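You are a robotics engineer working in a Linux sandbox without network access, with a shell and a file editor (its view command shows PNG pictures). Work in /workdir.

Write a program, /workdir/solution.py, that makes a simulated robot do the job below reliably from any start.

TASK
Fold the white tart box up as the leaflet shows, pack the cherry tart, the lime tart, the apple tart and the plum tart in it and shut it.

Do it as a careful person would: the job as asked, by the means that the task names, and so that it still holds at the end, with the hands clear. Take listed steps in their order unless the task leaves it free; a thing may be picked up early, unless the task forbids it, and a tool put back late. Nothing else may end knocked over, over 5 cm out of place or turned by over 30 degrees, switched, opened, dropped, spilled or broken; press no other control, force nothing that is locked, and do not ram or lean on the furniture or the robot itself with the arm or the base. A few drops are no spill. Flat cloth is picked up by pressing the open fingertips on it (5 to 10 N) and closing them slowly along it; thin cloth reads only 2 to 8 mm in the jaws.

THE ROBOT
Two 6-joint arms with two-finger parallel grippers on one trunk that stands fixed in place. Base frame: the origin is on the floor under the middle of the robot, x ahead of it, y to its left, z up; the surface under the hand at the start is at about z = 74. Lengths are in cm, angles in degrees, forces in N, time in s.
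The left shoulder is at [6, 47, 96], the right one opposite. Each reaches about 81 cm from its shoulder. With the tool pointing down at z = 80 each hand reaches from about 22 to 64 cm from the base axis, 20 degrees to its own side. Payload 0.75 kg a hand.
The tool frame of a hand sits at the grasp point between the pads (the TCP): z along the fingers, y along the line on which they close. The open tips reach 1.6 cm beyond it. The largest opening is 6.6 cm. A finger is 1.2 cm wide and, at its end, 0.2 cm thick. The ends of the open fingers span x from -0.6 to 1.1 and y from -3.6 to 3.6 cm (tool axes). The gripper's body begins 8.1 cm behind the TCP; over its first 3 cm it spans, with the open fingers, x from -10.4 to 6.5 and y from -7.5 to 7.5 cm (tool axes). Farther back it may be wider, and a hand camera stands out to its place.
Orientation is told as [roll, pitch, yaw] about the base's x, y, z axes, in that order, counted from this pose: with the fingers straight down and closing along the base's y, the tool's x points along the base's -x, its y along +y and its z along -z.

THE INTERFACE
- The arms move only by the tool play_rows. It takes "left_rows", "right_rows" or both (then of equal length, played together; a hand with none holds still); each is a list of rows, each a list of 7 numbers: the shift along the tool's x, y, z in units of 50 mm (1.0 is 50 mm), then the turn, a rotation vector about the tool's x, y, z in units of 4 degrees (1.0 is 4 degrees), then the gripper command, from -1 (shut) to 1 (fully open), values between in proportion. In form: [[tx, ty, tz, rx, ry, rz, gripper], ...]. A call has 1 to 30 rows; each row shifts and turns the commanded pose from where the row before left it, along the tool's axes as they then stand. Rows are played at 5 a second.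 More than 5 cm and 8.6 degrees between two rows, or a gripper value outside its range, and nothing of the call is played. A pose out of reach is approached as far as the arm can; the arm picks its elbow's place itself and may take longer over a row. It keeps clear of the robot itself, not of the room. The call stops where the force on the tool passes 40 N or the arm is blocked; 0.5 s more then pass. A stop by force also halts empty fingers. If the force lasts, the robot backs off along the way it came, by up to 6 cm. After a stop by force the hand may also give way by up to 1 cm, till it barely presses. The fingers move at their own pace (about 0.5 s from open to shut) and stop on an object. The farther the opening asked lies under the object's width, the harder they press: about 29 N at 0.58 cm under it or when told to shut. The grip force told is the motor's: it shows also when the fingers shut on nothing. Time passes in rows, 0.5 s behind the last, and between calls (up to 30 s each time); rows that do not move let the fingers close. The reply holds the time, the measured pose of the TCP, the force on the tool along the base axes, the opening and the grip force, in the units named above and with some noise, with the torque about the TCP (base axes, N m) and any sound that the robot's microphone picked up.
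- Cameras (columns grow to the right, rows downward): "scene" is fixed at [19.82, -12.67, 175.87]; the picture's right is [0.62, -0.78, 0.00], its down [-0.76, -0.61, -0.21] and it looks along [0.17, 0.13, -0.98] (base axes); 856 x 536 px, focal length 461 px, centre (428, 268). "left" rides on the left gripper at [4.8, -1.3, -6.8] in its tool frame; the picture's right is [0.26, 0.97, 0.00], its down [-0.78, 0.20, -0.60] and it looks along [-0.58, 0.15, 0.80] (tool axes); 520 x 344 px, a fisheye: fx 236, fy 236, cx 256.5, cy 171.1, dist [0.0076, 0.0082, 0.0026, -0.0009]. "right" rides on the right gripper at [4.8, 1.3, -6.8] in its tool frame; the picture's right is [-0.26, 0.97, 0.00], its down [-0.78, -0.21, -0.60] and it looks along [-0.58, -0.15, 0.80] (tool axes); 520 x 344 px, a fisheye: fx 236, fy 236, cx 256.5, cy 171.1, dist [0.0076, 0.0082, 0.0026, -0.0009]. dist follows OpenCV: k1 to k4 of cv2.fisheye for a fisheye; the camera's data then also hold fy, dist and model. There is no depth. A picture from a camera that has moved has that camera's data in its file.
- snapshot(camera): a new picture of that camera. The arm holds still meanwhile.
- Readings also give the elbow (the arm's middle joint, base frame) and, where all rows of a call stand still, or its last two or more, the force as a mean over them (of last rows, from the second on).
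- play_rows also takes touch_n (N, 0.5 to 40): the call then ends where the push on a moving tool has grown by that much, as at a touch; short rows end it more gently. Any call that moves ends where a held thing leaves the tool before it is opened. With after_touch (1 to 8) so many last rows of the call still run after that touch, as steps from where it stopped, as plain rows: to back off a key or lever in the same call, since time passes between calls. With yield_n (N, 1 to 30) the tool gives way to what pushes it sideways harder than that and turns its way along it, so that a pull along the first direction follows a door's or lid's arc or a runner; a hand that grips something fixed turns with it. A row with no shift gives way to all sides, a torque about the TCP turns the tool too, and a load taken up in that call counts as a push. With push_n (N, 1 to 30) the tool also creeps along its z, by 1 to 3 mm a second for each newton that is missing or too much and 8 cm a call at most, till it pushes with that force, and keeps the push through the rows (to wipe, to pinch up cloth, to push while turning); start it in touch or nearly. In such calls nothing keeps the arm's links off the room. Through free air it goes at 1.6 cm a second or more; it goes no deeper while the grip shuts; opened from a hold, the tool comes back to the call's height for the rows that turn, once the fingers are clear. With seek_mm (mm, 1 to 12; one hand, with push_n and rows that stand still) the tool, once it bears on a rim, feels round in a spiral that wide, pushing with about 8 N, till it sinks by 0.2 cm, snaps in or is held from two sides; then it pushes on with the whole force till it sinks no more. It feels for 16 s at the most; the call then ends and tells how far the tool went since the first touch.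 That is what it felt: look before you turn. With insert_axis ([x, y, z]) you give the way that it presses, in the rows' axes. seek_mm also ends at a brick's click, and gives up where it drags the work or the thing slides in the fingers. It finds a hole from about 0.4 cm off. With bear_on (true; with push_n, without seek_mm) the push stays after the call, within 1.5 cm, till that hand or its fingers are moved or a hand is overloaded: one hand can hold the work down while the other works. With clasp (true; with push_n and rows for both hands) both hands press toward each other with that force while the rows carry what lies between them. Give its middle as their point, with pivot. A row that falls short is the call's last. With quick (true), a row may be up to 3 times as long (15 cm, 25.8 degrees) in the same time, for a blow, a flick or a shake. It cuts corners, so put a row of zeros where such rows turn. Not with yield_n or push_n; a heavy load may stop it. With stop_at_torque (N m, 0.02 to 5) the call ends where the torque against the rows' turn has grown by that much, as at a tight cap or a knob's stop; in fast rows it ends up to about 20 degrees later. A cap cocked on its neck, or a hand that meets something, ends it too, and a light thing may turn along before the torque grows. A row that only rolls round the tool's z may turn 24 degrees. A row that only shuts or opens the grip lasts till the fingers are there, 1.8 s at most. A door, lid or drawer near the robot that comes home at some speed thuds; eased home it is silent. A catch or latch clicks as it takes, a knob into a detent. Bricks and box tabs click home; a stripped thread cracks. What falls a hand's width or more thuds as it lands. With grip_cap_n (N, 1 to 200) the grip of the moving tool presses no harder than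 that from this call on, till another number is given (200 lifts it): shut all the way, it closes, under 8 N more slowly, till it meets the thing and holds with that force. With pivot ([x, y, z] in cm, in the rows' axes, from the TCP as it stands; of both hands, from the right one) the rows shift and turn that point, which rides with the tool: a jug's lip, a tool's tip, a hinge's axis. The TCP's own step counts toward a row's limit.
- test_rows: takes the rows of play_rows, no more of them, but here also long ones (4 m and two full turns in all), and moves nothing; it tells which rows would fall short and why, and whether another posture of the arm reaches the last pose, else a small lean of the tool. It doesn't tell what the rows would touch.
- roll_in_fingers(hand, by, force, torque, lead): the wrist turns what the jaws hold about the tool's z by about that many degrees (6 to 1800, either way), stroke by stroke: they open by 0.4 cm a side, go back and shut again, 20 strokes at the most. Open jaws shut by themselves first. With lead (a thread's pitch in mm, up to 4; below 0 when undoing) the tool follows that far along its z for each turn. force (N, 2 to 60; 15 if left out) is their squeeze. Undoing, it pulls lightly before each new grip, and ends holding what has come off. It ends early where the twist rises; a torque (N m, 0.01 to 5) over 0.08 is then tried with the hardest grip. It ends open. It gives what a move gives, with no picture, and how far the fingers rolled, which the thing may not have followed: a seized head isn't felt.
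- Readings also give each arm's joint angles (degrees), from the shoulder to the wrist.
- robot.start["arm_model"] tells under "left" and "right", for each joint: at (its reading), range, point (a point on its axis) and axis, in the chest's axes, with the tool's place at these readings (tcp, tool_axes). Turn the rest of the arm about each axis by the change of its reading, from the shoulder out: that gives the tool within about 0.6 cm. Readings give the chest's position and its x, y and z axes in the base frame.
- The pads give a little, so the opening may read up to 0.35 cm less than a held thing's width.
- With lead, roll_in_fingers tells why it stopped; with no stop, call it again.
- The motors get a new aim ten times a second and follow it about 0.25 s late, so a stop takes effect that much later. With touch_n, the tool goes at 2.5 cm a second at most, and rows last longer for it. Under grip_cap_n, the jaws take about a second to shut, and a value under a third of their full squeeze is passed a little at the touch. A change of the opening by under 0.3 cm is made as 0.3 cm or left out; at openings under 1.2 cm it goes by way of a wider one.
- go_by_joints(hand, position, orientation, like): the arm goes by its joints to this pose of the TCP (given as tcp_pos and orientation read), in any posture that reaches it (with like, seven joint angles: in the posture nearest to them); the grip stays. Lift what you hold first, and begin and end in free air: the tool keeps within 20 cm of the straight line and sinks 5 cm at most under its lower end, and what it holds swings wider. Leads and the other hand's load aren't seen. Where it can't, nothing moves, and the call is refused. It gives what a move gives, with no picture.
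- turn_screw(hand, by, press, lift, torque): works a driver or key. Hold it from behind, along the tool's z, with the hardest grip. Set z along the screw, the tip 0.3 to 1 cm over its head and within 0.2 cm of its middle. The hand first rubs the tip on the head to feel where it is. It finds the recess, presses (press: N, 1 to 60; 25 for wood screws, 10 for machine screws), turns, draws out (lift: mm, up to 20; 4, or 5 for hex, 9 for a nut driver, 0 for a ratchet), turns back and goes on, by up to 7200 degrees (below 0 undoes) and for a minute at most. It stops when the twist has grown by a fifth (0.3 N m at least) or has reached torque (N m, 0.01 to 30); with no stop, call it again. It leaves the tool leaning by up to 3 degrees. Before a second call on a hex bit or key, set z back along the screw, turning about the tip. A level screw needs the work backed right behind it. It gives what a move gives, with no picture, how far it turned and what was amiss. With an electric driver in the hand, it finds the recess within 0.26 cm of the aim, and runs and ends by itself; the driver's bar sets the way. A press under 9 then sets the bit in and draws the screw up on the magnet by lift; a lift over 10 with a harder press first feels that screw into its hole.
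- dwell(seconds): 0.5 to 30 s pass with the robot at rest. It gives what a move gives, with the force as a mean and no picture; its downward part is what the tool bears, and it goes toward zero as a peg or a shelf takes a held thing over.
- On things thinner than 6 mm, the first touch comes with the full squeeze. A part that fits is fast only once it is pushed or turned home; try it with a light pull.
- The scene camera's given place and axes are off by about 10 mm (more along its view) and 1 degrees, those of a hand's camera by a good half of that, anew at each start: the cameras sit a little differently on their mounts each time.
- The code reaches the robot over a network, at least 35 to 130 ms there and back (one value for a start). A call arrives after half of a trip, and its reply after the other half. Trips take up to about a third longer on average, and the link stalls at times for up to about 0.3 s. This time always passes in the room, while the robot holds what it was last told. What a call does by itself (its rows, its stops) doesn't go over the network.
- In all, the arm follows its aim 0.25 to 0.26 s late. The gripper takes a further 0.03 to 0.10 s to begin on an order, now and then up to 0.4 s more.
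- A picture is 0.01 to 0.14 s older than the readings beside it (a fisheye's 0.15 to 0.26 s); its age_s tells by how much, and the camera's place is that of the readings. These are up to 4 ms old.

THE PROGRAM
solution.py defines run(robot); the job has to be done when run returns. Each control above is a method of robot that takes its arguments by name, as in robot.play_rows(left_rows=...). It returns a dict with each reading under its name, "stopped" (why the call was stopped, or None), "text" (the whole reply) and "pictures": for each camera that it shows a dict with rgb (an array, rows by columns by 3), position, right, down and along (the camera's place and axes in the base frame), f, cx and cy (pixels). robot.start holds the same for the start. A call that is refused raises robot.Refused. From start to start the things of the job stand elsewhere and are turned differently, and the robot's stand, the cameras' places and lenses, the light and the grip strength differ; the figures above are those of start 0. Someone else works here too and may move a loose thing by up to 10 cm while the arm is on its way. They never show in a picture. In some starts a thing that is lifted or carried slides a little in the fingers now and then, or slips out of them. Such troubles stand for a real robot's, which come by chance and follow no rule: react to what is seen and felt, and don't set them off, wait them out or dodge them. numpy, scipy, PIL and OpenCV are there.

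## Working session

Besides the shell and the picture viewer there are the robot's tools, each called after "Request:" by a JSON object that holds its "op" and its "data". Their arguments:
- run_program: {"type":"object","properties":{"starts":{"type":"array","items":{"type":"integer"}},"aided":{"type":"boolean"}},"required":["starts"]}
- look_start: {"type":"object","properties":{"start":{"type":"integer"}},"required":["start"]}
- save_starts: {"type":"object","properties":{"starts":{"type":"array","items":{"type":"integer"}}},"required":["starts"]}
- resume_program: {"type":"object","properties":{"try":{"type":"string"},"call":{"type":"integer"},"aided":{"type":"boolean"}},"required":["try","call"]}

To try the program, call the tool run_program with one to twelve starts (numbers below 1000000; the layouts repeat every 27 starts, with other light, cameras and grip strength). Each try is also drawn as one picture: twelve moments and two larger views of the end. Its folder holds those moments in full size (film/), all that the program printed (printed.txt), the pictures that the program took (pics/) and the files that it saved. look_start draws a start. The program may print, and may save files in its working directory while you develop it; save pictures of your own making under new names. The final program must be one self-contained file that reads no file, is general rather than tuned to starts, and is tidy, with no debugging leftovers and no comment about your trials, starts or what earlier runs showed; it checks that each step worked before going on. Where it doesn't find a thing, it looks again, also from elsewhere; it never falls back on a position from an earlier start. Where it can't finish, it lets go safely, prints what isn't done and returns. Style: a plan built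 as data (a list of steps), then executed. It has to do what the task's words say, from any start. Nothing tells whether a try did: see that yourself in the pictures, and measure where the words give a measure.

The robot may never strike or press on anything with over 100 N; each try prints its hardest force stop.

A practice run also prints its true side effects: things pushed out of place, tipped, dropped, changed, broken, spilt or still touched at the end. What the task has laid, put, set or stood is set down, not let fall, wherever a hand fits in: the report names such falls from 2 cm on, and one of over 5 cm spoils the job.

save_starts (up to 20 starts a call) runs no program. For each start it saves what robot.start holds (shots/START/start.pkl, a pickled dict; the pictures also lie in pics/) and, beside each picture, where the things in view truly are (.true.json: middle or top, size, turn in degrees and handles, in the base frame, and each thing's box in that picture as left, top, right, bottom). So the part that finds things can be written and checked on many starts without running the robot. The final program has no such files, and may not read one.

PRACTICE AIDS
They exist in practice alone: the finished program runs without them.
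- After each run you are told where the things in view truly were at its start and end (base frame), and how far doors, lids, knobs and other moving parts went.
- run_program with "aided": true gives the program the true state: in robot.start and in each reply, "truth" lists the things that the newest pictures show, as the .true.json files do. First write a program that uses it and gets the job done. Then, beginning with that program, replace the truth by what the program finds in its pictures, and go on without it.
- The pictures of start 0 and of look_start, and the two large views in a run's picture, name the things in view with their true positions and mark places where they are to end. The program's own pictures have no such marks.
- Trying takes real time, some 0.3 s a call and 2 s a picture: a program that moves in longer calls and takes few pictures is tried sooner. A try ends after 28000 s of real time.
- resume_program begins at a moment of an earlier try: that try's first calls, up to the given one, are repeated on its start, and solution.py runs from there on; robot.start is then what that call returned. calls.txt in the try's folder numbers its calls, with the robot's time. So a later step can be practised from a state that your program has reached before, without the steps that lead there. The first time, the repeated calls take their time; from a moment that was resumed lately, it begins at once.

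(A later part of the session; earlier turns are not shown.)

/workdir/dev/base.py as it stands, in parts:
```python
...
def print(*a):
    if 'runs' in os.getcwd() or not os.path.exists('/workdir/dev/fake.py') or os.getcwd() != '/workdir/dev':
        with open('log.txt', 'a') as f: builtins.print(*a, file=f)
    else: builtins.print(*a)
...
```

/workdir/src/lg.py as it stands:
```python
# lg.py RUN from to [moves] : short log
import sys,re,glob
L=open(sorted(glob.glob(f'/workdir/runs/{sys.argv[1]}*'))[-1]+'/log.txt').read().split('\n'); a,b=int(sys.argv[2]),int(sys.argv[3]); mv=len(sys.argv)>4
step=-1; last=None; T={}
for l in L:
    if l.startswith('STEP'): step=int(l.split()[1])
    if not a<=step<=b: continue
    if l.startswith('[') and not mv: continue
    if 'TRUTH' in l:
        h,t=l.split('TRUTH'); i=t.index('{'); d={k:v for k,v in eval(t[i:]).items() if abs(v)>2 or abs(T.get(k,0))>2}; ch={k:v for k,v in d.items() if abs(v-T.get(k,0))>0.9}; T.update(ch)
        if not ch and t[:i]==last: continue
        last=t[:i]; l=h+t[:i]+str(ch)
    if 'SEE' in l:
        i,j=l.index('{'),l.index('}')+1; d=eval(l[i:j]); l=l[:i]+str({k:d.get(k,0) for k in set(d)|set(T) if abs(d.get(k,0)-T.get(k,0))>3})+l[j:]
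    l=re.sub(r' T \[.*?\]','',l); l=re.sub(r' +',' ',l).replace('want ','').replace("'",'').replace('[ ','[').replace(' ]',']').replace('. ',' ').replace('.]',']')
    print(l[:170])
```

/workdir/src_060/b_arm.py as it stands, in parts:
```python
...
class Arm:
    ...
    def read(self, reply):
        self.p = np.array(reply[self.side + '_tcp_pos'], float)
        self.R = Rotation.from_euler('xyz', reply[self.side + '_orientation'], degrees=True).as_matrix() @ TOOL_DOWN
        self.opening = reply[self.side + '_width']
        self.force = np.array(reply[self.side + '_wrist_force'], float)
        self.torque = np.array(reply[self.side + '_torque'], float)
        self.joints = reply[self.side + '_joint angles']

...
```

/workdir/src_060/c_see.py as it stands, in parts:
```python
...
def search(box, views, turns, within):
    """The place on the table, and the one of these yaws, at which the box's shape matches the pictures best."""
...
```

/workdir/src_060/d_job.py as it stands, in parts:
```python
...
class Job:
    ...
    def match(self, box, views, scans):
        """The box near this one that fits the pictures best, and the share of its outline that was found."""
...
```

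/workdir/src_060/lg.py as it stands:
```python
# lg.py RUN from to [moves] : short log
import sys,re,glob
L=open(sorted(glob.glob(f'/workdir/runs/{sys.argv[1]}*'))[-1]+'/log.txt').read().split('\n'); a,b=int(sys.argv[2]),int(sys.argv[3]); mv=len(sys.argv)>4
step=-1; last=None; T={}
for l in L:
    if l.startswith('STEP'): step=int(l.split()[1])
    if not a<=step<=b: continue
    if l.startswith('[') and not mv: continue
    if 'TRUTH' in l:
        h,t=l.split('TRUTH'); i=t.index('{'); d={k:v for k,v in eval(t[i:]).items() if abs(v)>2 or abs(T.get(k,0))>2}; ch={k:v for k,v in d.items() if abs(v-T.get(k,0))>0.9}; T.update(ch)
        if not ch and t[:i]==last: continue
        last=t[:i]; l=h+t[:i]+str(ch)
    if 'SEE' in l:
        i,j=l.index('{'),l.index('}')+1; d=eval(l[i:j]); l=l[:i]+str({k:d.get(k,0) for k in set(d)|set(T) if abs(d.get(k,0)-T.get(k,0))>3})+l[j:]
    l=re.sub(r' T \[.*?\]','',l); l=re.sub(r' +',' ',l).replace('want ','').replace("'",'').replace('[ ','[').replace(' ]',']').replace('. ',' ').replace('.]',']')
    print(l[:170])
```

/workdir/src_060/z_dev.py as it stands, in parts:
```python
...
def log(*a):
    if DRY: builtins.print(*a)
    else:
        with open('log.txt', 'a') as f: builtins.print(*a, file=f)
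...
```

```bash
cd /workdir/src; for s in 4 1 14; do echo == $s; python3 lg.py 061_start$s 3 5 1 | grep -v -e 'SEE' | cut -c1-190 | awk '/stroke/{n++} n>=1 && n<=2' | head -24; done; diff <(sed -n '/^def stroke/,/^def crease_panel/p' ../src_060/e_ops.py) /dev/null | cut -c3-
```

```text
== 4
 stroke 1 0 44 7 1.8
[51] t=68 l [-12.76 6 0] off [-1.87 -0.05 0.13] r [1.3 0.7 -2.8] F [-21 11 20] w 6.61 gf 0.9
 EDGE 1.37
[52] t=72 l [-7.6 6 0.3] off [-0.19 -0.12 0.01] r [-0 -0.1 -0.4] F [-4 1 19] w 5.35 gf 0.0
[53] t=74 l [-7.6 6 0.3] off [-0.22 -0.13 -0.4] r [0.4 -1.7 -1.5] F [-7 -0 18] w 4.69 gf 0.1
[55] t=76 l [-7.6 6 8] off [-0.02 -0.09 -0.02] r [-0.2 0.3 0] F [5 -5 -2] w 6.61 gf 0.1
[56] t=78 l [-13.45 5.55 12.1] off [-0.08 0.06 -0.02] r [-0 0.1 -0.1] F [4 -6 -1] w 6.61 gf 0.0
 [57] left ([41.1, 4.0, 74.2], 1.0, 0) {}
[58] t=79 l [-2.45 5.55 12.1] off [0.2 0.43 -0.02] r [-0.1 -0 0] F [-5 5 -0] w 6.61 gf 0.1
 stroke 1 0 44 7 1.8
[61] t=83 l [-12.76 6 0] off [-1.68 0.18 0.11] r [1.6 0.6 -2.7] F [-20 13 21] w 6.61 gf 0.3
 EDGE 1.18
[62] t=87 l [-7.6 6 0.3] off [0.03 0.12 0.05] r [-0 -0 0.1] F [-4 4 20] w 5.46 gf 0.2
[63] t=89 l [-7.6 6 0.3] off [-0.03 0.11 -0.25] r [0.7 -1.6 -1.5] F [-7 1 19] w 4.87 gf 0.1
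[65] t=92 l [-7.6 6 8] off [-0.07 -0.04 -0.1] r [0.1 0.3 0.1] F [3 -5 -2] w 6.58 gf 0.1
[66] t=93 l [-13.45 5.55 12.1] off [-0.12 -0 -0.14] r [-0 0.1 0] F [5 -6 -2] w 6.58 gf 0.0
 [67] left ([41.4, 3.9, 74.2], 1.0, 0) {}
[68] t=95 l [-2.45 5.55 12.1] off [0.19 0.41 0.24] r [0.2 -0.1 -0.1] F [-5 6 0] w 6.58 gf 0.0
== 1
 stroke 1 0 32 10 1.8
[52] t=72 l [-12.76 6 0] off [-0.36 0.25 0.01] r [0.8 -0.1 -1.6] F [-12 6 12] w 6.6 gf 0.1
 EDGE -0.14
[53] t=76 l [-6.57 6 0.3] off [-0.01 0.3 -0.05] r [0.4 0.4 0.4] F [-6 5 21] w 6.12 gf 9.4
[54] t=78 l [-6.57 6 0.3] off [-0.02 0.29 -0.09] r [1.2 -0.6 -0.8] F [-10 5 23] w 5.76 gf 7.5
 [55] right ([45.8, 3.7, 74.1], -2.0, 0) {side-: 40.8}
[56] t=80 l [-6.57 6 8] off [-0.01 -0.09 -0.14] r [0 0.3 -0.1] F [6 -6 -2] w 6.56 gf 0.0
[57] t=82 l [-13.45 5.55 12.1] off [-0.09 0.07 -0.2] r [0.2 0.1 0] F [5 -7 -2] w 6.56 gf 0.1
 [58] left ([46.0, 3.6, 74.2], -2.0, 0) {side-: 15.6}
[59] t=83 l [-2.45 5.55 12.1] off [0.22 0.41 0.1] r [-0.1 -0.1 0.2] F [-8 6 -0] w 6.56 gf 0.1
STEP 4 after call 61 t=83 crease_panel [inner, 10, 90, 1, 0, 3]
[62] t=87 l [-3 11 2.8] off [0.15 0.27 -0.1] r [0.1 -0 -0.2] F [0 -1 3] w 3.28 gf 0.0
[62] t=87 r [-3 -19 2.8] off [-0.03 -0.2 -0.19] r [-0.1 -0.1 -0.1] F [1 -0 2] w 3.0 gf 0.1
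[63] t=93 l [-9.81 9.9 11] off [0.11 0.12 -0.04] r [0.2 0.1 0.2] F [-0 0 -2] w 2.96 gf 0.1
[63] t=93 r [-8.41 -20.07 11] off [0.26 -0.06 -0.22] r [-0.1 -0 -0.4] F [1 -0 -3] w 3.0 gf 0.1
 [64] left ([40.6, 3.0, 74.2], 1.0, 0) {}
[66] t=95 r [-13.64 -34 21.6] off [-0.04 -0.16 -0.13] r [0.1 -0.3 0.3] F [3 3 1] w 6.6 gf 0.0
[67] t=99 l [-0.45 19.2 12.1] off [0.2 -0.02 0.03] r [0.1 -0.1 0.2] F [5 -3 -2] w 6.56 gf 0.0
[69] t=101 l [-0.45 8.2 12.1] off [-0.16 -0.09 0.34] r [0 -0.2 -0.1] F [-7 6 -0] w 6.56 gf 0.3
 stroke 1 0 44 10 0.9
[72] t=105 l [-0 18.37 0] off [0.01 0.75 -0.03] r [0.1 1.1 1.7] F [-8 14 15] w 6.6 gf 0.9
 EDGE 0.25
[73] t=108 l [-0 12.55 0.3] off [-0.03 -0.06 -0.11] r [-0.2 0 -0.3] F [0 3 18] w 5.92 gf 8.8
[74] t=111 l [-0 12.55 0.3] off [0.07 0.19 -0.05] r [-1 0.7 1.2] F [-0 8 19] w 5.32 gf 7.9
== 14
 stroke 1 0 32 7 1.8
[52] t=68 l [-12.76 6 0] off [-1.83 0.41 -0.35] r [2.3 1.2 -0.1] F [-28 20 18] w 6.61 gf 0.8
 EDGE 1.33
[53] t=72 l [-7.6 6 0.3] off [0.09 0.33 -0.06] r [0.1 0.2 0.3] F [-4 4 18] w 5.53 gf 0.0
[54] t=74 l [-7.6 6 0.3] off [0.16 0.37 -0.39] r [1 -1.1 -1] F [-7 4 18] w 4.96 gf 0.0
 [55] right ([45.4, 3.2, 74.2], 0.0, 0) {}
[56] t=76 l [-7.6 6 8] off [-0.1 -0.36 -0.22] r [0.1 0.3 0.1] F [5 -5 -2] w 6.6 gf 0.0
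[57] t=78 l [-13.45 5.55 12.1] off [0.04 -0.08 -0.07] r [0.2 0.1 -0.2] F [5 -7 -2] w 6.6 gf 0.0
 [58] left ([45.8, 3.0, 74.2], 0.0, 0) {}
[59] t=79 l [-2.45 5.55 12.1] off [0.34 0.21 0.43] r [-0.2 -0.3 -0.2] F [-6 6 -0] w 6.6 gf 0.2
 stroke 1 0 32 7 1.3
[62] t=83 l [-12.77 6 0] off [0.04 0.18 -0.01] r [0.7 -0.5 -1.3] F [-9 3 9] w 6.6 gf 0.1
 EDGE -0.54
[63] t=87 l [-6.16 6 0.3] off [-0.07 0.22 -0.08] r [0.3 0.4 0.5] F [-7 6 20] w 6.15 gf 6.5
[64] t=89 l [-6.16 6 0.3] off [-0.02 0.3 -0.18] r [1.6 -0.4 -0.9] F [-10 7 21] w 5.81 gf 6.3
 [65] right ([46.3, 2.9, 74.1], -2.0, 0) {side-: 40.9}
[66] t=91 l [-6.16 6 8] off [0.1 0.05 -0.01] r [-0.1 0.5 0.1] F [6 -7 -2] w 6.6 gf 0.1
[67] t=92 l [-13.45 5.55 12.1] off [0.01 -0.02 -0.33] r [-0 0.2 -0.1] F [5 -6 -2] w 6.6 gf 0.1
 [68] left ([46.5, 2.8, 74.2], -1.0, 0) {side-: 15.4}
[69] t=94 l [-2.45 5.55 12.1] off [0.62 -0.12 0.29] r [-0.2 -0.4 -0] F [-6 6 0] w 6.6 gf 0.0
STEP 4 after call 71 t=94 crease_panel [inner, 10, 90, 1, 0, 3]
[72] t=98 l [-3 11 2.8] off [0.29 0.26 -0.05] r [0.2 0 -0.2] F [-0 1 1] w 3.03 gf 0.0
[72] t=98 r [-3 -19 2.8] off [-0.01 0.2 -0.2] r [-0.1 -0.1 0.6] F [-2 -0 2] w 2.99 gf 0.1
[73] t=104 l [-10.51 11.1 11] off [0.11 -0.15 -0.04] r [0.3 0 0.2] F [-0 0 -4] w 3.03 gf 0.1
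37d0
def stroke_moves(crease, length, angle, wanted, tilt, level):
    """One stroke that folds a panel from where it rests toward the angle wanted: a list of (poses, options).

    The inner finger pins the box down. The outer one takes the panel's edge along as the hand tips over,
    and, once the panel stands high enough not to slip off, draws it in.
    """
    span = length * cos(angle) + CARD / 2 * sin(angle)
    inside = min(WIDE - 0.6 - span, length + 0.2)
    height = length * sin(angle)
    press, under = 14, 0.8

    def width(tilt):
        return inside * cos(tilt) + np.sqrt(max(length ** 2 - (height + inside * sin(tilt)) ** 2, 0))

    def reached(tilt):
        return 90 + tilt + np.degrees(np.arcsin(min(inside * cos(tilt) / length, 1)))

    pinch = angle > PINCH_FROM and wanted > 130
    while not pinch and tilt > 5 and tilt + np.degrees(np.arcsin(min((height + inside * sin(tilt)) / length, 1))) > wanted:
        tilt -= 1
    start = [crease.pose(inside, height + 4, level, WIDE), crease.pose(inside, CARD + 0.4, level, WIDE, rows=2),
             crease.pose(inside, CARD, level, WIDE, press, share=0.12, rows=3)]
    turn = [crease.pose(inside, CARD, level, inside + span, press, command=inside + span - under, share=0.12, rows=5)]
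    turn += [crease.pose(inside, CARD, t, width(t), press, 2, width(t) - under) for t in tilt * np.array([0.22, 0.6, 1])]
    closed, draw = width(tilt), []
    if pinch:
        folded = min(wanted, reached(tilt))
        closed = min((inside * sin(folded) + CARD) / sin(folded - tilt), closed - under)
        draw = [crease.pose(inside, CARD, tilt, w, force, 2)
                for w, force in np.linspace((width(tilt) - under, 10), (closed, max(10, HARD * (folded > 135))), 6)]
        draw += [crease.pose(inside, CARD, tilt, closed, max(10, HARD * (folded > 135)), 2, closed - 0.4, rows=10 if folded > 135 else 2)]
    back = [crease.pose(inside, CARD, tilt, w, 5) for w in np.linspace(closed, WIDE, int((WIDE - closed) / 0.6) + 3)]
    back += [crease.pose(inside, 3, tilt * 0.7, WIDE), crease.pose(inside, 8, tilt * 0.3, WIDE)]
    return [(start, {}), (turn, {'grip_cap_n': 9 if pinch else 12}), (draw, {'grip_cap_n': 30}), (back, {})]


def crease_panel(job, name, rest, peak, end, station, bench):
```

```bash
cd /workdir/src; cat sk.py; cat > t38.py <<'E'
import sys,re,glob
# first strokes: one line each
for run in sorted(glob.glob('/workdir/runs/%s_start*'%sys.argv[1]), key=lambda s:int(s.split('start')[-1])):
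    L=open(run+'/log.txt').read().split('\n')
    name=None; last={}
    i=0; out=[]
    for i,l in enumerate(L):
        m=re.match(r"STEP \d+ .*crease_panel \['([^']*)'",l)
        if m: name=m[1]
        m=re.search(r"TRUTH (\(.*?\)|None) (\{.*\})",l)
        if m: last=eval(m[2]); pos=m[1]
        if l.startswith('   stroke') and last.get(name,0)<8:
            mv=[];peak=None;edge=None
            for k in L[i+1:i+14]:
                if 'TRUTH' in k:
                    peak=eval(re.search(r"(\{.*\})",k)[1]).get(name,0); break
                if 'EDGE' in k: edge=k.split()[-1]
                m=re.search(r"off \[(.*?)\] r \[(.*?)\] F \[(.*?)\] T .* w (\S+) gf (\S+)",k)
                if m: mv.append(m)
            out.append((name,l.split()[1:4],edge,[(float(m[1].split()[2]),float(m[4]),float(m[5])) for m in mv],peak))
    print(run.split('/')[-1], ' '.join(f"{n}:{'Y' if p and p>20 else 'n'}" for n,_,_,_,p in out))
    if len(sys.argv)>2:
        for o in out:
            if re.match(sys.argv[2],o[0]): print('   ',*o)
E
python3 t38.py 060; python3 t38.py 061
```

```text
# sk.py RUN panel maxAngle : table of strokes
import sys,re,glob,numpy as np
def arr(s): return np.array([float(x) for x in s.split()])
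for d in sorted(glob.glob(f'/workdir/runs/{sys.argv[1]}*')):
    L=open(d+'/log.txt').read().split('\n'); name=None; T={}; box=None; see=None
    for i,l in enumerate(L):
        if l.startswith('STEP'):
            w=l.split(); name=w[7].strip("[',") if len(w)>7 else None
            tn=name.translate(str.maketrans('+-','-+')) if name and d.endswith(('start15','start42','start69','start96')) else name
        elif 'TRUTH' in l:
            t=l.split('TRUTH')[1]; k=t.index('{'); T=eval(t[k:]); box=eval(t[:k]) or box
        elif 'SEE' in l: see=arr(l[l.index('[')+1:l.index(']')]); a0=eval(l[l.index('{'):l.index('}')+1]).get(name,0)
        elif 'stroke' in l and name and re.match(sys.argv[2],name) and float(sys.argv[4] if len(sys.argv)>4 else -9)<=a0<float(sys.argv[3]):
            mv=[];tr=[]
            for m in L[i+1:]:
                if m.startswith('['):
                    g=re.findall(r'\[([^\]]*)\]',m); mv.append((arr(g[2]),arr(g[3]),arr(g[4]),float(m.split(' w ')[1].split()[0])))
                elif 'TRUTH' in m:
                    t=m.split('TRUTH')[1]; k=t.index('{'); tr.append((eval(t[:k]),eval(t[k:]).get(tn,0)))
                elif 'SEE' in m: a1=eval(m[m.index('{'):m.index('}')+1]).get(name,0); break
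            b1=tr[0][0] or box
            f=lambda v:' '.join('%5.1f'%x for x in v); f2=lambda v:' '.join('%5.2f'%x for x in v)
            print(d[-7:].replace('start','').rjust(4),name,'|'.join(l.split()[1:5]).ljust(14),'%3d>%3d>%3d'%(a0,tr[0][1],a1),'err',f(see[:2]-box[0][:2]),'mv',f(np.r_[np.array(b1[0][:2])-box[0][:2],(b1[1]-box[1]+90)%180-90]),'| off',f2(mv[0][0]),'Fz %2d'%mv[0][2][2],'w %.2f'%mv[0][3],'| off',f2(mv[1][0]),'Fz %2d'%mv[1][2][2],'w %.2f'%mv[1][3])
060_start0 side-:n inner:Y side+:n side+:n side+:n flap:Y wing+:n wing-:Y
060_start5 side-:n side-:Y inner:Y side+:n side+:n side+:n
060_start7 side-:Y inner:Y side+:n side+:n side+:Y flap:Y wing+:n wing+:n wing+:n wing-:Y
060_start11 side-:Y inner:Y side+:n side+:Y
060_start15 side-:n side-:n side-:n side-:n side-:n side-:n inner:Y flap:Y wing+:n wing+:n wing+:n wing+:n
060_start16 side-:Y inner:Y side+:n flap:Y wing+:n wing-:Y
060_start21 side-:Y inner:Y side+:n flap:Y wing+:n wing+:Y wing-:n wing-:n
060_start24 side-:Y inner:Y side+:n flap:Y wing+:n wing+:Y wing-:Y
061_start1 side-:n side-:Y inner:Y side+:n side+:n side+:n side+:n
061_start2 side-:n side-:n side-:n side-:Y inner:Y side+:n side+:n side+:n side+:n
061_start3 side-:n side-:Y inner:Y side+:n side+:n side+:n side+:n flap:Y wing+:n wing+:n wing+:Y wing-:n wing-:Y
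061_start4 side-:n side-:n side-:n side-:n side-:n side-:n side-:n side-:n side-:n side-:n side-:n side-:n side-:n side-:n
061_start5 side-:Y inner:Y side+:n side+:n side+:n side+:n side+:n side+:n side+:n side+:n side+:n side+:n side+:Y flap:n flap:n flap:n flap:n flap:n flap:Y wing+:n wing+:n wing-:n wing-:n wing-:n wing-:n wing-:n wing-:Y
061_start6 side-:n side-:n side-:n side-:n side-:n side-:n side-:n side-:n side-:n side-:n side-:n side-:n side-:n side-:n
061_start8 side-:n side-:n side-:n side-:n side-:n side-:n side-:n side-:n side-:n side-:Y inner:Y side+:n side+:n flap:n flap:n flap:n flap:Y wing+:n wing+:n wing+:n wing+:n wing+:n wing+:n wing+:n wing+:n wing+:n wing+:n wing+:n wing+:n wing+:n wing+:n
061_start12 side-:n side-:n side-:n side-:n side-:n side-:n side-:n side-:n side-:Y inner:n inner:n inner:n inner:n inner:n inner:Y side+:n side+:n
061_start14 side-:n side-:Y inner:Y side+:n side+:n side+:n side+:n
061_start17 side-:Y inner:Y side+:n side+:n side+:n side+:Y flap:n flap:n flap:n flap:n flap:Y wing+:n wing+:n wing+:n wing+:n wing+:n wing+:n wing+:n wing+:n wing+:n wing+:n wing+:n wing+:n wing+:n wing+:n
```

```bash
cd /workdir/src; cat > t38.py <<'E'
import sys,re,glob
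# first strokes: one line each
for run in sorted(glob.glob('/workdir/runs/%s_start*'%sys.argv[1]), key=lambda s:int(s.split('start')[-1])):
    L=open(run+'/log.txt').read().split('\n')
    name=None; last={}; out=[]
    for i,l in enumerate(L):
        m=re.match(r"STEP \d+ .*crease_panel \['([^']*)'",l)
        if m: name=m[1]
        if 'SEE' in l: last=eval(l[l.index('{'):l.index('}')+1])
        if l.startswith('   stroke') and last.get(name,0)<8:
            mv=[];peak=None;edge=None
            for k in L[i+1:i+30]:
                if 'SEE' in k:
                    peak=eval(k[k.index('{'):k.index('}')+1]).get(name,0); break
                if 'EDGE' in k: edge=k.split()[-1]
                m=re.search(r"off \[(.*?)\] r \[(.*?)\] F \[(.*?)\] T .* w (\S+) gf (\S+)",k)
                if m and len(mv)<3-(sys.argv[1]=='060'): mv.append(m)
            out.append((name,'|'.join(l.split()[1:4]),edge,*[(m[1].split(),m[2].split(),float(m[4]),float(m[5])) for m in mv],peak))
    print(run.split('/')[-1], ' '.join(f"{o[0]}:{o[-1] and round(o[-1])}" for o in out))
    if len(sys.argv)>2:
        for o in out:
            if re.match(sys.argv[2],o[0]): print('   ',str(o).replace("'",'').replace(',',''))
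E
python3 t38.py 060; python3 t38.py 061; python3 t38.py 061 'side-' | grep -A4 -e start6 -e start8 -e start12 -e 'start2 ' | cut -c1-220
```

```text
060_start0 side-:18 inner:14 side+:0 side+:4 side+:10 flap:22 wing+:6 wing+:25 wing-:25
060_start5 side-:0 side-:12 inner:16 side+:0 side+:3 side+:8 side+:105
060_start7 side-:13 inner:12 side+:0 side+:6 side+:21 flap:26 wing+:0 wing+:2 wing+:12 wing-:26
060_start11 side-:13 inner:14 side+:7 side+:22
060_start15 side-:13 inner:14 side+:12 flap:26 wing+:2 wing+:30 wing-:0 wing-:3 wing-:28
060_start16 side-:12 inner:18 side+:15 flap:23 wing+:9 wing-:27
060_start21 side-:12 inner:18 side+:18 flap:29 wing+:2 wing+:32 wing-:0 wing-:15
060_start24 side-:19 inner:20 side+:9 flap:26 wing+:6 wing+:22 wing-:22
061_start1 side-:0 side-:13 inner:13 side+:86 side+:68 side+:66 side+:None
061_start2 side-:0 side-:0 side-:5 side-:19 inner:14 side+:80 side+:75 side+:64 side+:None
061_start3 side-:3 side-:24 inner:15 side+:0 side+:0 side+:2 side+:17 flap:28 wing+:0 wing+:1 wing+:28 wing-:0 wing-:30
061_start4 side-:0 side-:0 side-:0 side-:0 side-:0 side-:0 side-:0 side-:0 side-:0 side-:0 side-:0 side-:0 side-:0 side-:0
061_start5 side-:15 inner:12 side+:1 side+:0 side+:0 side+:0 side+:1 side+:0 side+:0 side+:2 side+:3 side+:4 side+:23 flap:0 flap:0 flap:1 flap:1 flap:0 flap:24 wing+:1 wing+:9 wing-:0 wing-:0 wing-:0 wing-:0 wing-:2 wing-:29
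061_start6 side-:0 side-:0 side-:0 side-:1 side-:1 side-:0 side-:0 side-:1 side-:0 side-:1 side-:1 side-:1 side-:2 side-:1
061_start8 side-:0 side-:0 side-:0 side-:0 side-:0 side-:0 side-:0 side-:0 side-:2 side-:25 inner:18 side+:104 side+:64 flap:0 flap:1 flap:7 flap:28 wing+:-2 wing+:-2 wing+:-2 wing+:-2 wing+:-2 wing+:-1 wing+:-2 wing+:-2 wing+:-2 wing+:-2 wing+:-1 wing+:-1 wing+:-1 wing+:-1
061_start12 side-:0 side-:0 side-:0 side-:0 side-:0 side-:0 side-:1 side-:0 side-:19 inner:0 inner:1 inner:1 inner:1 inner:1 inner:15 side+:95 side+:2
061_start14 side-:0 side-:15 inner:16 side+:103 side+:105 side+:92 side+:None
061_start17 side-:15 inner:17 side+:0 side+:0 side+:3 side+:24 flap:1 flap:3 flap:2 flap:5 flap:28 wing+:0 wing+:0 wing+:0 wing+:0 wing+:0 wing+:0 wing+:0 wing+:0 wing+:0 wing+:0 wing+:0 wing+:0 wing+:0 wing+:0
061_start2 side-:0 side-:0 side-:5 side-:19 inner:14 side+:80 side+:75 side+:64 side+:None
    (side- 1|0|36 0.73 ([-1.23 0.37 -0.29] [1.9 0.4 -0.7] 6.6 0.1) ([0.48 0.24 0.05] [0.1 -0.6 0.3] 5.54 0.0) ([0.46 0.26 -0.23] [0.4 -1.9 -0.7] 5.05 0.0) 0)
    (side- 1|0|32 1.09 ([-1.59 0.45 -0.26] [2.1 0.8 -0.6] 6.6 0.5) ([0.41 0.34 0.04] [-0. -0.1 0.4] 5.28 0.0) ([0.28 0.36 -0.2] [0.5 -1.4 -0.8] 5.15 0.1) 0)
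    (side- 1|0|32 -0.31 ([-0.19 0.21 0.11] [0.6 -0.3 -1.4] 6.6 1.4) ([-0.04 0.28 0.06] [0.3 -0.2 0.5] 6.14 7.8) ([0.23 0.33 -0.19] [0.5 -1.1 -0.9] 5.21 0.0) 5.3)
    (side- 1|0|32 -0.42 ([-0.08 0.21 0.08] [0.8 -0.5 -1.4] 6.6 0.1) ([-0.06 0.23 0.02] [0.1 0. 0.4] 6.24 6.4) ([-0.02 0.26 -0.02] [0.8 -1. -0.4] 5.84 5.5) 18.6)
--
061_start6 side-:0 side-:0 side-:0 side-:1 side-:1 side-:0 side-:0 side-:1 side-:0 side-:1 side-:1 side-:1 side-:2 side-:1
    (side- 1|0|32 0.63 ([-1.13 0.2 -0.31] [1.6 0.2 -1.1] 6.59 0.4) ([0.57 0.14 0.1] [-0.1 -0.1 0.4] 5.44 3.0) ([0.49 0.2 -0.15] [0.5 -1.7 -0.6] 5.15 0.0) 0)
    (side- 1|0|32 1.03 ([-1.53 0.07 -0.27] [1.5 0.6 -1.2] 6.59 0.1) ([0.47 -0. 0.1] [-0.2 -0.5 0.1] 5.33 0.0) ([0.35 0.02 -0.15] [0.4 -1.7 -0.9] 5.15 0.0) 0)
    (side- 1|0|32 0.91 ([-1.41 0.06 0.13] [1.5 0.5 -2.4] 6.62 0.7) ([0.35 0.15 0.12] [0.2 -0.3 0.2] 5.29 0.0) ([0.25 0.21 -0.19] [0.8 -1.5 -0.9] 5.11 0.1) 0)
    (side- 1|0|32 0.9 ([-1.4 -0.18 0.13] [1.4 0.3 -2.4] 6.62 0.9) ([0.24 -0.05 0.09] [-0.1 -0.1 0.3] 5.44 0.2) ([0.29 0. -0.23] [0.5 -1.7 -0.9] 4.86 0.0) 1.0)
--
061_start8 side-:0 side-:0 side-:0 side-:0 side-:0 side-:0 side-:0 side-:0 side-:2 side-:25 inner:18 side+:104 side+:64 flap:0 flap:1 flap:7 flap:28 wing+:-2 wing+:-2 wing+:-2 wing+:-2 wing+:-2 wing+:-1 wing+:-2 wing+:-2
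    (side- 1|0|44 0.38 ([-0.88 -0.04 0.07] [0.8 0. -2.] 6.59 0.3) ([0.08 -0.04 0.] [0.1 -0.1 0.2] 5.94 6.7) ([0.29 -0.11 -0.24] [-0.2 -2.6 -1.] 4.75 0.0) 0)
    (side- 1|0|44 0.34 ([-0.84 0.24 0.06] [1.2 0.1 -2.1] 6.59 1.2) ([0.09 0.2 0.01] [-0. -0.2 0.1] 6.02 6.2) ([0.33 0.04 -0.21] [0.2 -2. -1.] 4.78 0.0) 0)
    (side- 1|0|44 0.07 ([-0.57 0.1 0.06] [0.8 -0. -1.7] 6.59 0.3) ([0.09 0.09 0.03] [0. -0.1 0.4] 6.21 5.6) ([0.35 -0.01 -0.17] [-0. -2.2 -0.9] 4.97 0.1) 0)
    (side- 1|0|44 -0.16 ([-0.34 0.19 0.07] [0.6 0. -1.6] 6.59 0.4) ([-0.03 0.22 0.01] [-0.2 0.3 0.4] 6.18 5.4) ([0.24 0.09 -0.18] [0.2 -1.8 -1.] 4.89 0.1) 0)
--
061_start12 side-:0 side-:0 side-:0 side-:0 side-:0 side-:0 side-:1 side-:0 side-:19 inner:0 inner:1 inner:1 inner:1 inner:1 inner:15 side+:95 side+:2
    (side- -1|0|44 1.01 ([-1.51 0.2 0.1] [1.4 0.5 -2.7] 6.61 0.2) ([0.03 0.2 0.07] [0.3 -0. 0.] 5.49 0.0) ([0.01 0.27 -0.32] [0.9 -1.4 -1.3] 4.69 0.0) 0)
    (side- -1|0|44 0.83 ([-1.33 0.3 0.12] [1.4 0.5 -2.4] 6.61 0.4) ([0.13 0.31 0.09] [0.1 -0. 0.1] 5.53 0.1) ([0.15 0.37 -0.32] [1. -1.6 -1.3] 4.72 0.1) 0)
    (side- -1|0|44 0.9 ([-1.4 0.4 0.13] [1.8 0.6 -2.6] 6.61 0.2) ([0.31 0.42 0.05] [0.4 -0. 0.2] 5.28 0.0) ([0.22 0.5 -0.32] [1. -1.8 -1.2] 4.65 0.0) 0)
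    (side- -1|0|44 0.84 ([-1.34 0.24 0.13] [1.4 0.4 -2.6] 6.61 0.1) ([0.22 0.27 0.08] [0.1 -0.2 0.] 5.46 0.1) ([0.16 0.31 -0.23] [0.8 -1.9 -1.5] 4.93 0.2) 0)
```

```bash
cd /workdir/src; sed -n '/^    drag_box(job, bench)$/,/would not fold/p' ../src_060/e_ops.py; python3 sk.py 060 'side\+|wing|side-' 8 | cut -c1-175
```

```text
    drag_box(job, bench)
    finger = max((1, -1), key=merit)
    angle = inspect()
    for level in LEVELS:
        if angle > rest:
            return
        if not job.box.near(bench, 2.2):
            drag_box(job, bench)
            angle = inspect()
        inside = min(WIDE - 0.6 - length * cos(angle), length)
        choices = [(lean, tilt) for lean in (-18, -9, 0, 9, 18) for tilt in (32, 36, 40, 44)]
        lean, tilt = max(choices, key=lambda choice: merit(finger, *choice, (inside, inside))
                         - abs(choice[0]) / 15 * (angle < 10))
        log('   stroke', finger, lean, tilt, level, round(merit(finger, lean, tilt, (inside, inside)) - tilt / 12, 1))  # log
        crease = Crease(job.box, name, station, finger, lean)
        for poses, options in stroke_moves(crease, length, angle, peak, tilt, level):
            if poses:
                job.arms.go({side: poses}, **options)
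            if poses and 'grip_cap_n' in options: job.view(OTHER[side])  # log
        peak += 3 * (angle > PINCH_FROM + 25)
        angle = inspect()
    if angle <= rest:
        raise Failed(f'the {name} would not fold')
  _0 side- 1|0|44|-2.3      0> 18> 17 err   0.3  -0.6 mv   0.1  -0.1  -1.0 | off -0.47  0.06  0.02 Fz 21 w 6.59 | off -0.31  0.11 -0.18 Fz  4 w 4.84
  _0 side+ -1|0|44|-2.3     0>  0>  0 err   0.1  -0.6 mv   0.0  -0.1   1.0 | off -0.23  0.42 -0.05 Fz 20 w 6.47 | off -0.31  0.28 -0.14 Fz 11 w 4.76
  _0 side+ -1|0|44|-1.8     0>  4>  4 err   0.2  -0.5 mv  -0.3  -0.1   2.0 | off -0.14  0.22 -0.06 Fz 18 w 6.55 | off -0.25  0.14 -0.10 Fz 13 w 4.88
  _0 side+ -1|0|44|-2.8     4>  9>  9 err   0.2  -0.6 mv  -0.4  -0.4   3.0 | off -0.34  0.33  0.03 Fz 20 w 6.47 | off -0.14  0.30 -0.19 Fz 16 w 4.64
  _0 wing+ 1|0|44|-2.3     -1>  8>  6 err   0.3  -0.6 mv   0.2   0.1  -1.0 | off -0.27 -0.50 -0.08 Fz 17 w 6.51 | off -0.30 -0.29 -0.33 Fz 15 w 4.41
  _0 wing+ 1|0|44|-1.8      6> 57> 25 err   0.2  -0.6 mv  -0.1   0.1  -2.0 | off -0.15 -0.22 -0.16 Fz 18 w 6.59 | off -0.32 -0.19 -0.25 Fz 15 w 4.45
  _0 wing- -1|0|40|-2.3    -1> 57> 24 err   0.3  -0.5 mv   0.1   0.1   1.0 | off -0.17 -0.62 -0.08 Fz 21 w 6.59 | off -0.15 -0.61 -0.14 Fz 19 w 4.95
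  11 side- 1|0|32|-2.3      0> 38> 13 err   0.1  -0.5 mv   0.0  -0.1   0.0 | off -0.11  0.27 -0.00 Fz 20 w 6.59 | off  0.07  0.19  0.07 Fz 19 w 5.47
  11 side+ -1|9|44|-2.3     0>  6>  6 err   0.1  -0.5 mv   0.0  -0.2   2.0 | off  0.01  0.62  0.04 Fz 20 w 6.52 | off  0.07  0.59 -0.09 Fz 12 w 4.90
  11 side+ -1|0|44|-1.8     6> 48> 21 err   0.1  -0.5 mv  -0.4  -0.4   3.0 | off -0.05  0.49  0.04 Fz 21 w 6.59 | off  0.09  0.53  0.01 Fz 14 w 4.54
  15 side- -1|0|32|-2.3     0> 36> 12 err   0.1  -0.3 mv   0.0   0.0   0.0 | off -0.21  0.07  0.17 Fz 24 w 6.59 | off  0.02  0.09  0.07 Fz 20 w 5.25
  15 side+ 1|0|44|-2.3      0> 12> 11 err   0.0  -0.2 mv  -0.1   0.2  -2.0 | off -0.18  0.38  0.20 Fz 22 w 6.46 | off -0.20  0.26  0.00 Fz 12 w 4.74
  15 wing+ -1|0|44|-2.3     0>  2>  1 err   0.2  -0.2 mv   0.2  -0.1   0.0 | off -0.31 -0.38  0.08 Fz 22 w 6.46 | off -0.17 -0.26 -0.09 Fz 20 w 4.61
  15 wing+ -1|0|44|-1.8     1> 58> 29 err   0.2  -0.1 mv   0.0  -0.1   1.0 | off -0.30 -0.51  0.05 Fz 22 w 6.56 | off  0.16 -0.51 -0.01 Fz 15 w 4.67
  15 wing- 1|0|44|-2.3      0>  0>  0 err   0.1  -0.3 mv  -0.1   0.0   0.0 | off -0.32 -0.32  0.01 Fz 20 w 6.59 | off  0.06 -0.25 -0.18 Fz 16 w 4.45
  15 wing- 1|0|44|-1.8      0>  4>  2 err   0.1  -0.2 mv   0.0   0.0   0.0 | off -0.34 -0.25  0.01 Fz 20 w 6.59 | off -0.06 -0.17 -0.08 Fz 17 w 4.74
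  15 wing- 1|0|44|-2.8      2> 61> 28 err   0.2  -0.1 mv  -0.1   0.0   0.0 | off -0.27 -0.18  0.04 Fz 19 w 6.56 | off -0.20 -0.11 -0.09 Fz 19 w 4.64
  16 side- 1|0|32|-2.3      0> 35> 12 err  -0.0  -0.0 mv   0.1   0.0   0.0 | off -0.09  0.15  0.04 Fz 20 w 6.60 | off  0.04  0.06  0.04 Fz 20 w 5.24
  16 side+ -1|9|44|-2.3     0> 15> 15 err  -0.2  -0.1 mv   0.2  -0.2   2.0 | off -0.04  0.32  0.05 Fz 20 w 6.52 | off  0.05  0.28 -0.04 Fz 13 w 5.07
  16 wing+ 1|0|44|-2.3     -1> 11>  9 err  -0.1  -0.3 mv   0.2   0.0  -1.0 | off -0.16 -0.10 -0.01 Fz 18 w 6.52 | off -0.58  0.10 -0.22 Fz 18 w 4.48
  16 wing- -1|0|44|-2.3    -1> 61> 27 err  -0.0  -0.2 mv   0.0   0.0   0.0 | off -0.19 -0.24  0.01 Fz 22 w 6.54 | off -0.05 -0.35 -0.10 Fz 19 w 4.90
  21 side- 1|0|32|-2.3      0> 37> 12 err  -0.1  -0.1 mv   0.0   0.0  -1.0 | off -0.28  0.25  0.10 Fz 22 w 6.58 | off -0.00  0.29  0.02 Fz 21 w 5.35
  21 side+ -1|0|44|-2.3     0> 18> 18 err  -0.2   0.0 mv  -0.1  -0.3   3.0 | off  0.09  0.33  0.05 Fz 18 w 6.53 | off -0.15  0.30 -0.07 Fz  3 w 4.79
  21 wing+ 1|0|44|-2.3      0>  3>  2 err  -0.1   0.1 mv   0.1   0.2  -1.0 | off -0.14 -0.04  0.37 Fz 26 w 6.43 | off  0.14  0.01 -0.05 Fz 19 w 4.56
  21 wing+ 1|0|44|-1.8      2> 69> 31 err  -0.1   0.0 mv   0.0   0.0   0.0 | off -0.39  0.30  0.16 Fz 22 w 6.60 | off -0.19  0.37  0.21 Fz 22 w 5.12
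  21 wing- -1|0|44|-2.3     0>  0>  0 err  -0.1  -0.0 mv   0.0   0.0   0.0 | off -0.35  0.42  0.16 Fz 26 w 6.55 | off  0.06  0.46 -0.05 Fz 18 w 4.46
  21 wing- -1|0|44|-1.8     0> 15> 15 err  -0.1  -0.0 mv   0.0   0.0   0.0 | off -0.05  0.06  0.14 Fz 26 w 6.57 | off  0.27  0.14 -0.00 Fz 19 w 4.51
  24 side- 1|0|44|-2.3      0> 47> 19 err   0.3   0.7 mv   0.1   0.0  -1.0 | off -0.12  0.15 -0.06 Fz 20 w 6.60 | off -0.28  0.06 -0.18 Fz 17 w 5.04
  24 side+ -1|0|44|-2.3     0>  8>  8 err   0.3   0.6 mv   0.1  -0.3   2.0 | off  0.12  0.21 -0.12 Fz 20 w 6.55 | off  0.03  0.17 -0.20 Fz 11 w 4.79
  24 wing+ 1|0|44|-2.3     -1>  7>  5 err   0.3   0.8 mv   0.1   0.1  -1.0 | off -0.07 -0.08  0.13 Fz 18 w 6.58 | off -0.20 -0.09 -0.10 Fz 15 w 4.44
  24 wing+ 1|0|44|-1.8      5> 52> 22 err   0.2   0.7 mv  -0.2   0.1  -2.0 | off -0.41 -0.44  0.13 Fz 21 w 6.55 | off -0.00 -0.42 -0.05 Fz 15 w 4.44
  24 wing- -1|0|40|-2.3     0> 51> 22 err   0.2   0.6 mv  -0.1   0.0   0.0 | off -0.45 -0.12  0.05 Fz 18 w 6.58 | off -0.31 -0.01 -0.02 Fz 17 w 4.79
  _5 side- 1|0|32|-2.3      0>  0>  0 err  -0.1   0.4 mv   0.0  -0.1   0.0 | off -0.48  0.10 -0.11 Fz 18 w 6.60 | off -0.07  0.08 -0.26 Fz 16 w 4.85
  _5 side- 1|0|32|-1.8      0> 35> 11 err  -0.0   0.4 mv   0.0   0.0   0.0 | off -0.33  0.17 -0.13 Fz 18 w 6.56 | off -0.10  0.17 -0.17 Fz 18 w 5.25
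  _5 side+ -1|0|44|-2.3     0>  0>  0 err  -0.1   0.3 mv   0.0  -0.1   1.0 | off -0.14  0.16 -0.10 Fz 18 w 6.54 | off -0.36  0.16 -0.24 Fz 10 w 4.81
  _5 side+ -1|0|44|-1.8     0>  2>  2 err  -0.1   0.3 mv   0.1  -0.1   2.0 | off  0.04  0.28 -0.13 Fz 18 w 6.60 | off -0.18  0.22 -0.19 Fz 11 w 5.02
  _5 side+ -1|0|44|-2.8     2>  8>  7 err  -0.1   0.4 mv  -0.2  -0.2   2.0 | off -0.27  0.40 -0.07 Fz 21 w 6.44 | off -0.10  0.34 -0.27 Fz 13 w 4.67
  _5 side+ -1|0|44|-1.3     7> 13>105 err  -0.1   0.4 mv  -0.4  -0.3   2.0 | off -0.12  0.43 -0.12 Fz 19 w 6.60 | off -0.00  0.30 -0.35 Fz 16 w 4.57
  _7 side- 1|0|32|-2.3      0> 37> 12 err   0.2  -0.0 mv   0.0  -0.1   0.0 | off -0.13  0.34  0.06 Fz 23 w 6.54 | off  0.04  0.31  0.02 Fz 20 w 5.33
  _7 side+ -1|0|44|-2.3     0>  0>  0 err   0.2   0.0 mv  -0.3  -0.1   2.0 | off -0.04  0.12  0.08 Fz 19 w 6.51 | off -0.26  0.22  0.01 Fz 11 w 4.99
  _7 side+ -1|0|44|-1.8     0>  6>  6 err   0.2   0.1 mv  -0.3  -0.2   2.0 | off -0.32  0.16  0.04 Fz 19 w 6.60 | off -0.24  0.19 -0.07 Fz 11 w 4.74
  _7 side+ -1|0|44|-2.8     6> 51> 21 err   0.2   0.1 mv  -0.1  -0.3   3.0 | off  0.02  0.18  0.12 Fz 19 w 6.48 | off  0.06  0.31 -0.00 Fz 18 w 4.93
  _7 wing+ 1|0|44|-2.3      0>  1>  0 err   0.2  -0.1 mv   0.0   0.0  -2.0 | off -0.27 -0.15  0.34 Fz 25 w 6.39 | off  0.00 -0.16 -0.06 Fz 17 w 4.68
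  _7 wing+ 1|0|44|-1.8      0>  2>  1 err   0.2  -0.1 mv   0.1   0.0   0.0 | off -0.39 -0.38  0.10 Fz 22 w 6.60 | off -0.56 -0.27 -0.16 Fz 24 w 4.43
  _7 wing+ 1|0|44|-2.8      1> 12> 11 err   0.2  -0.1 mv   0.1   0.1  -2.0 | off -0.26 -0.40  0.16 Fz 24 w 6.39 | off -0.10 -0.24 -0.12 Fz 16 w 4.37
  _7 wing- -1|0|44|-2.3     0> 58> 26 err   0.2  -0.0 mv   0.0   0.0   0.0 | off -0.08 -0.16  0.07 Fz 25 w 6.57 | off -0.07 -0.07  0.01 Fz 20 w 4.71
```

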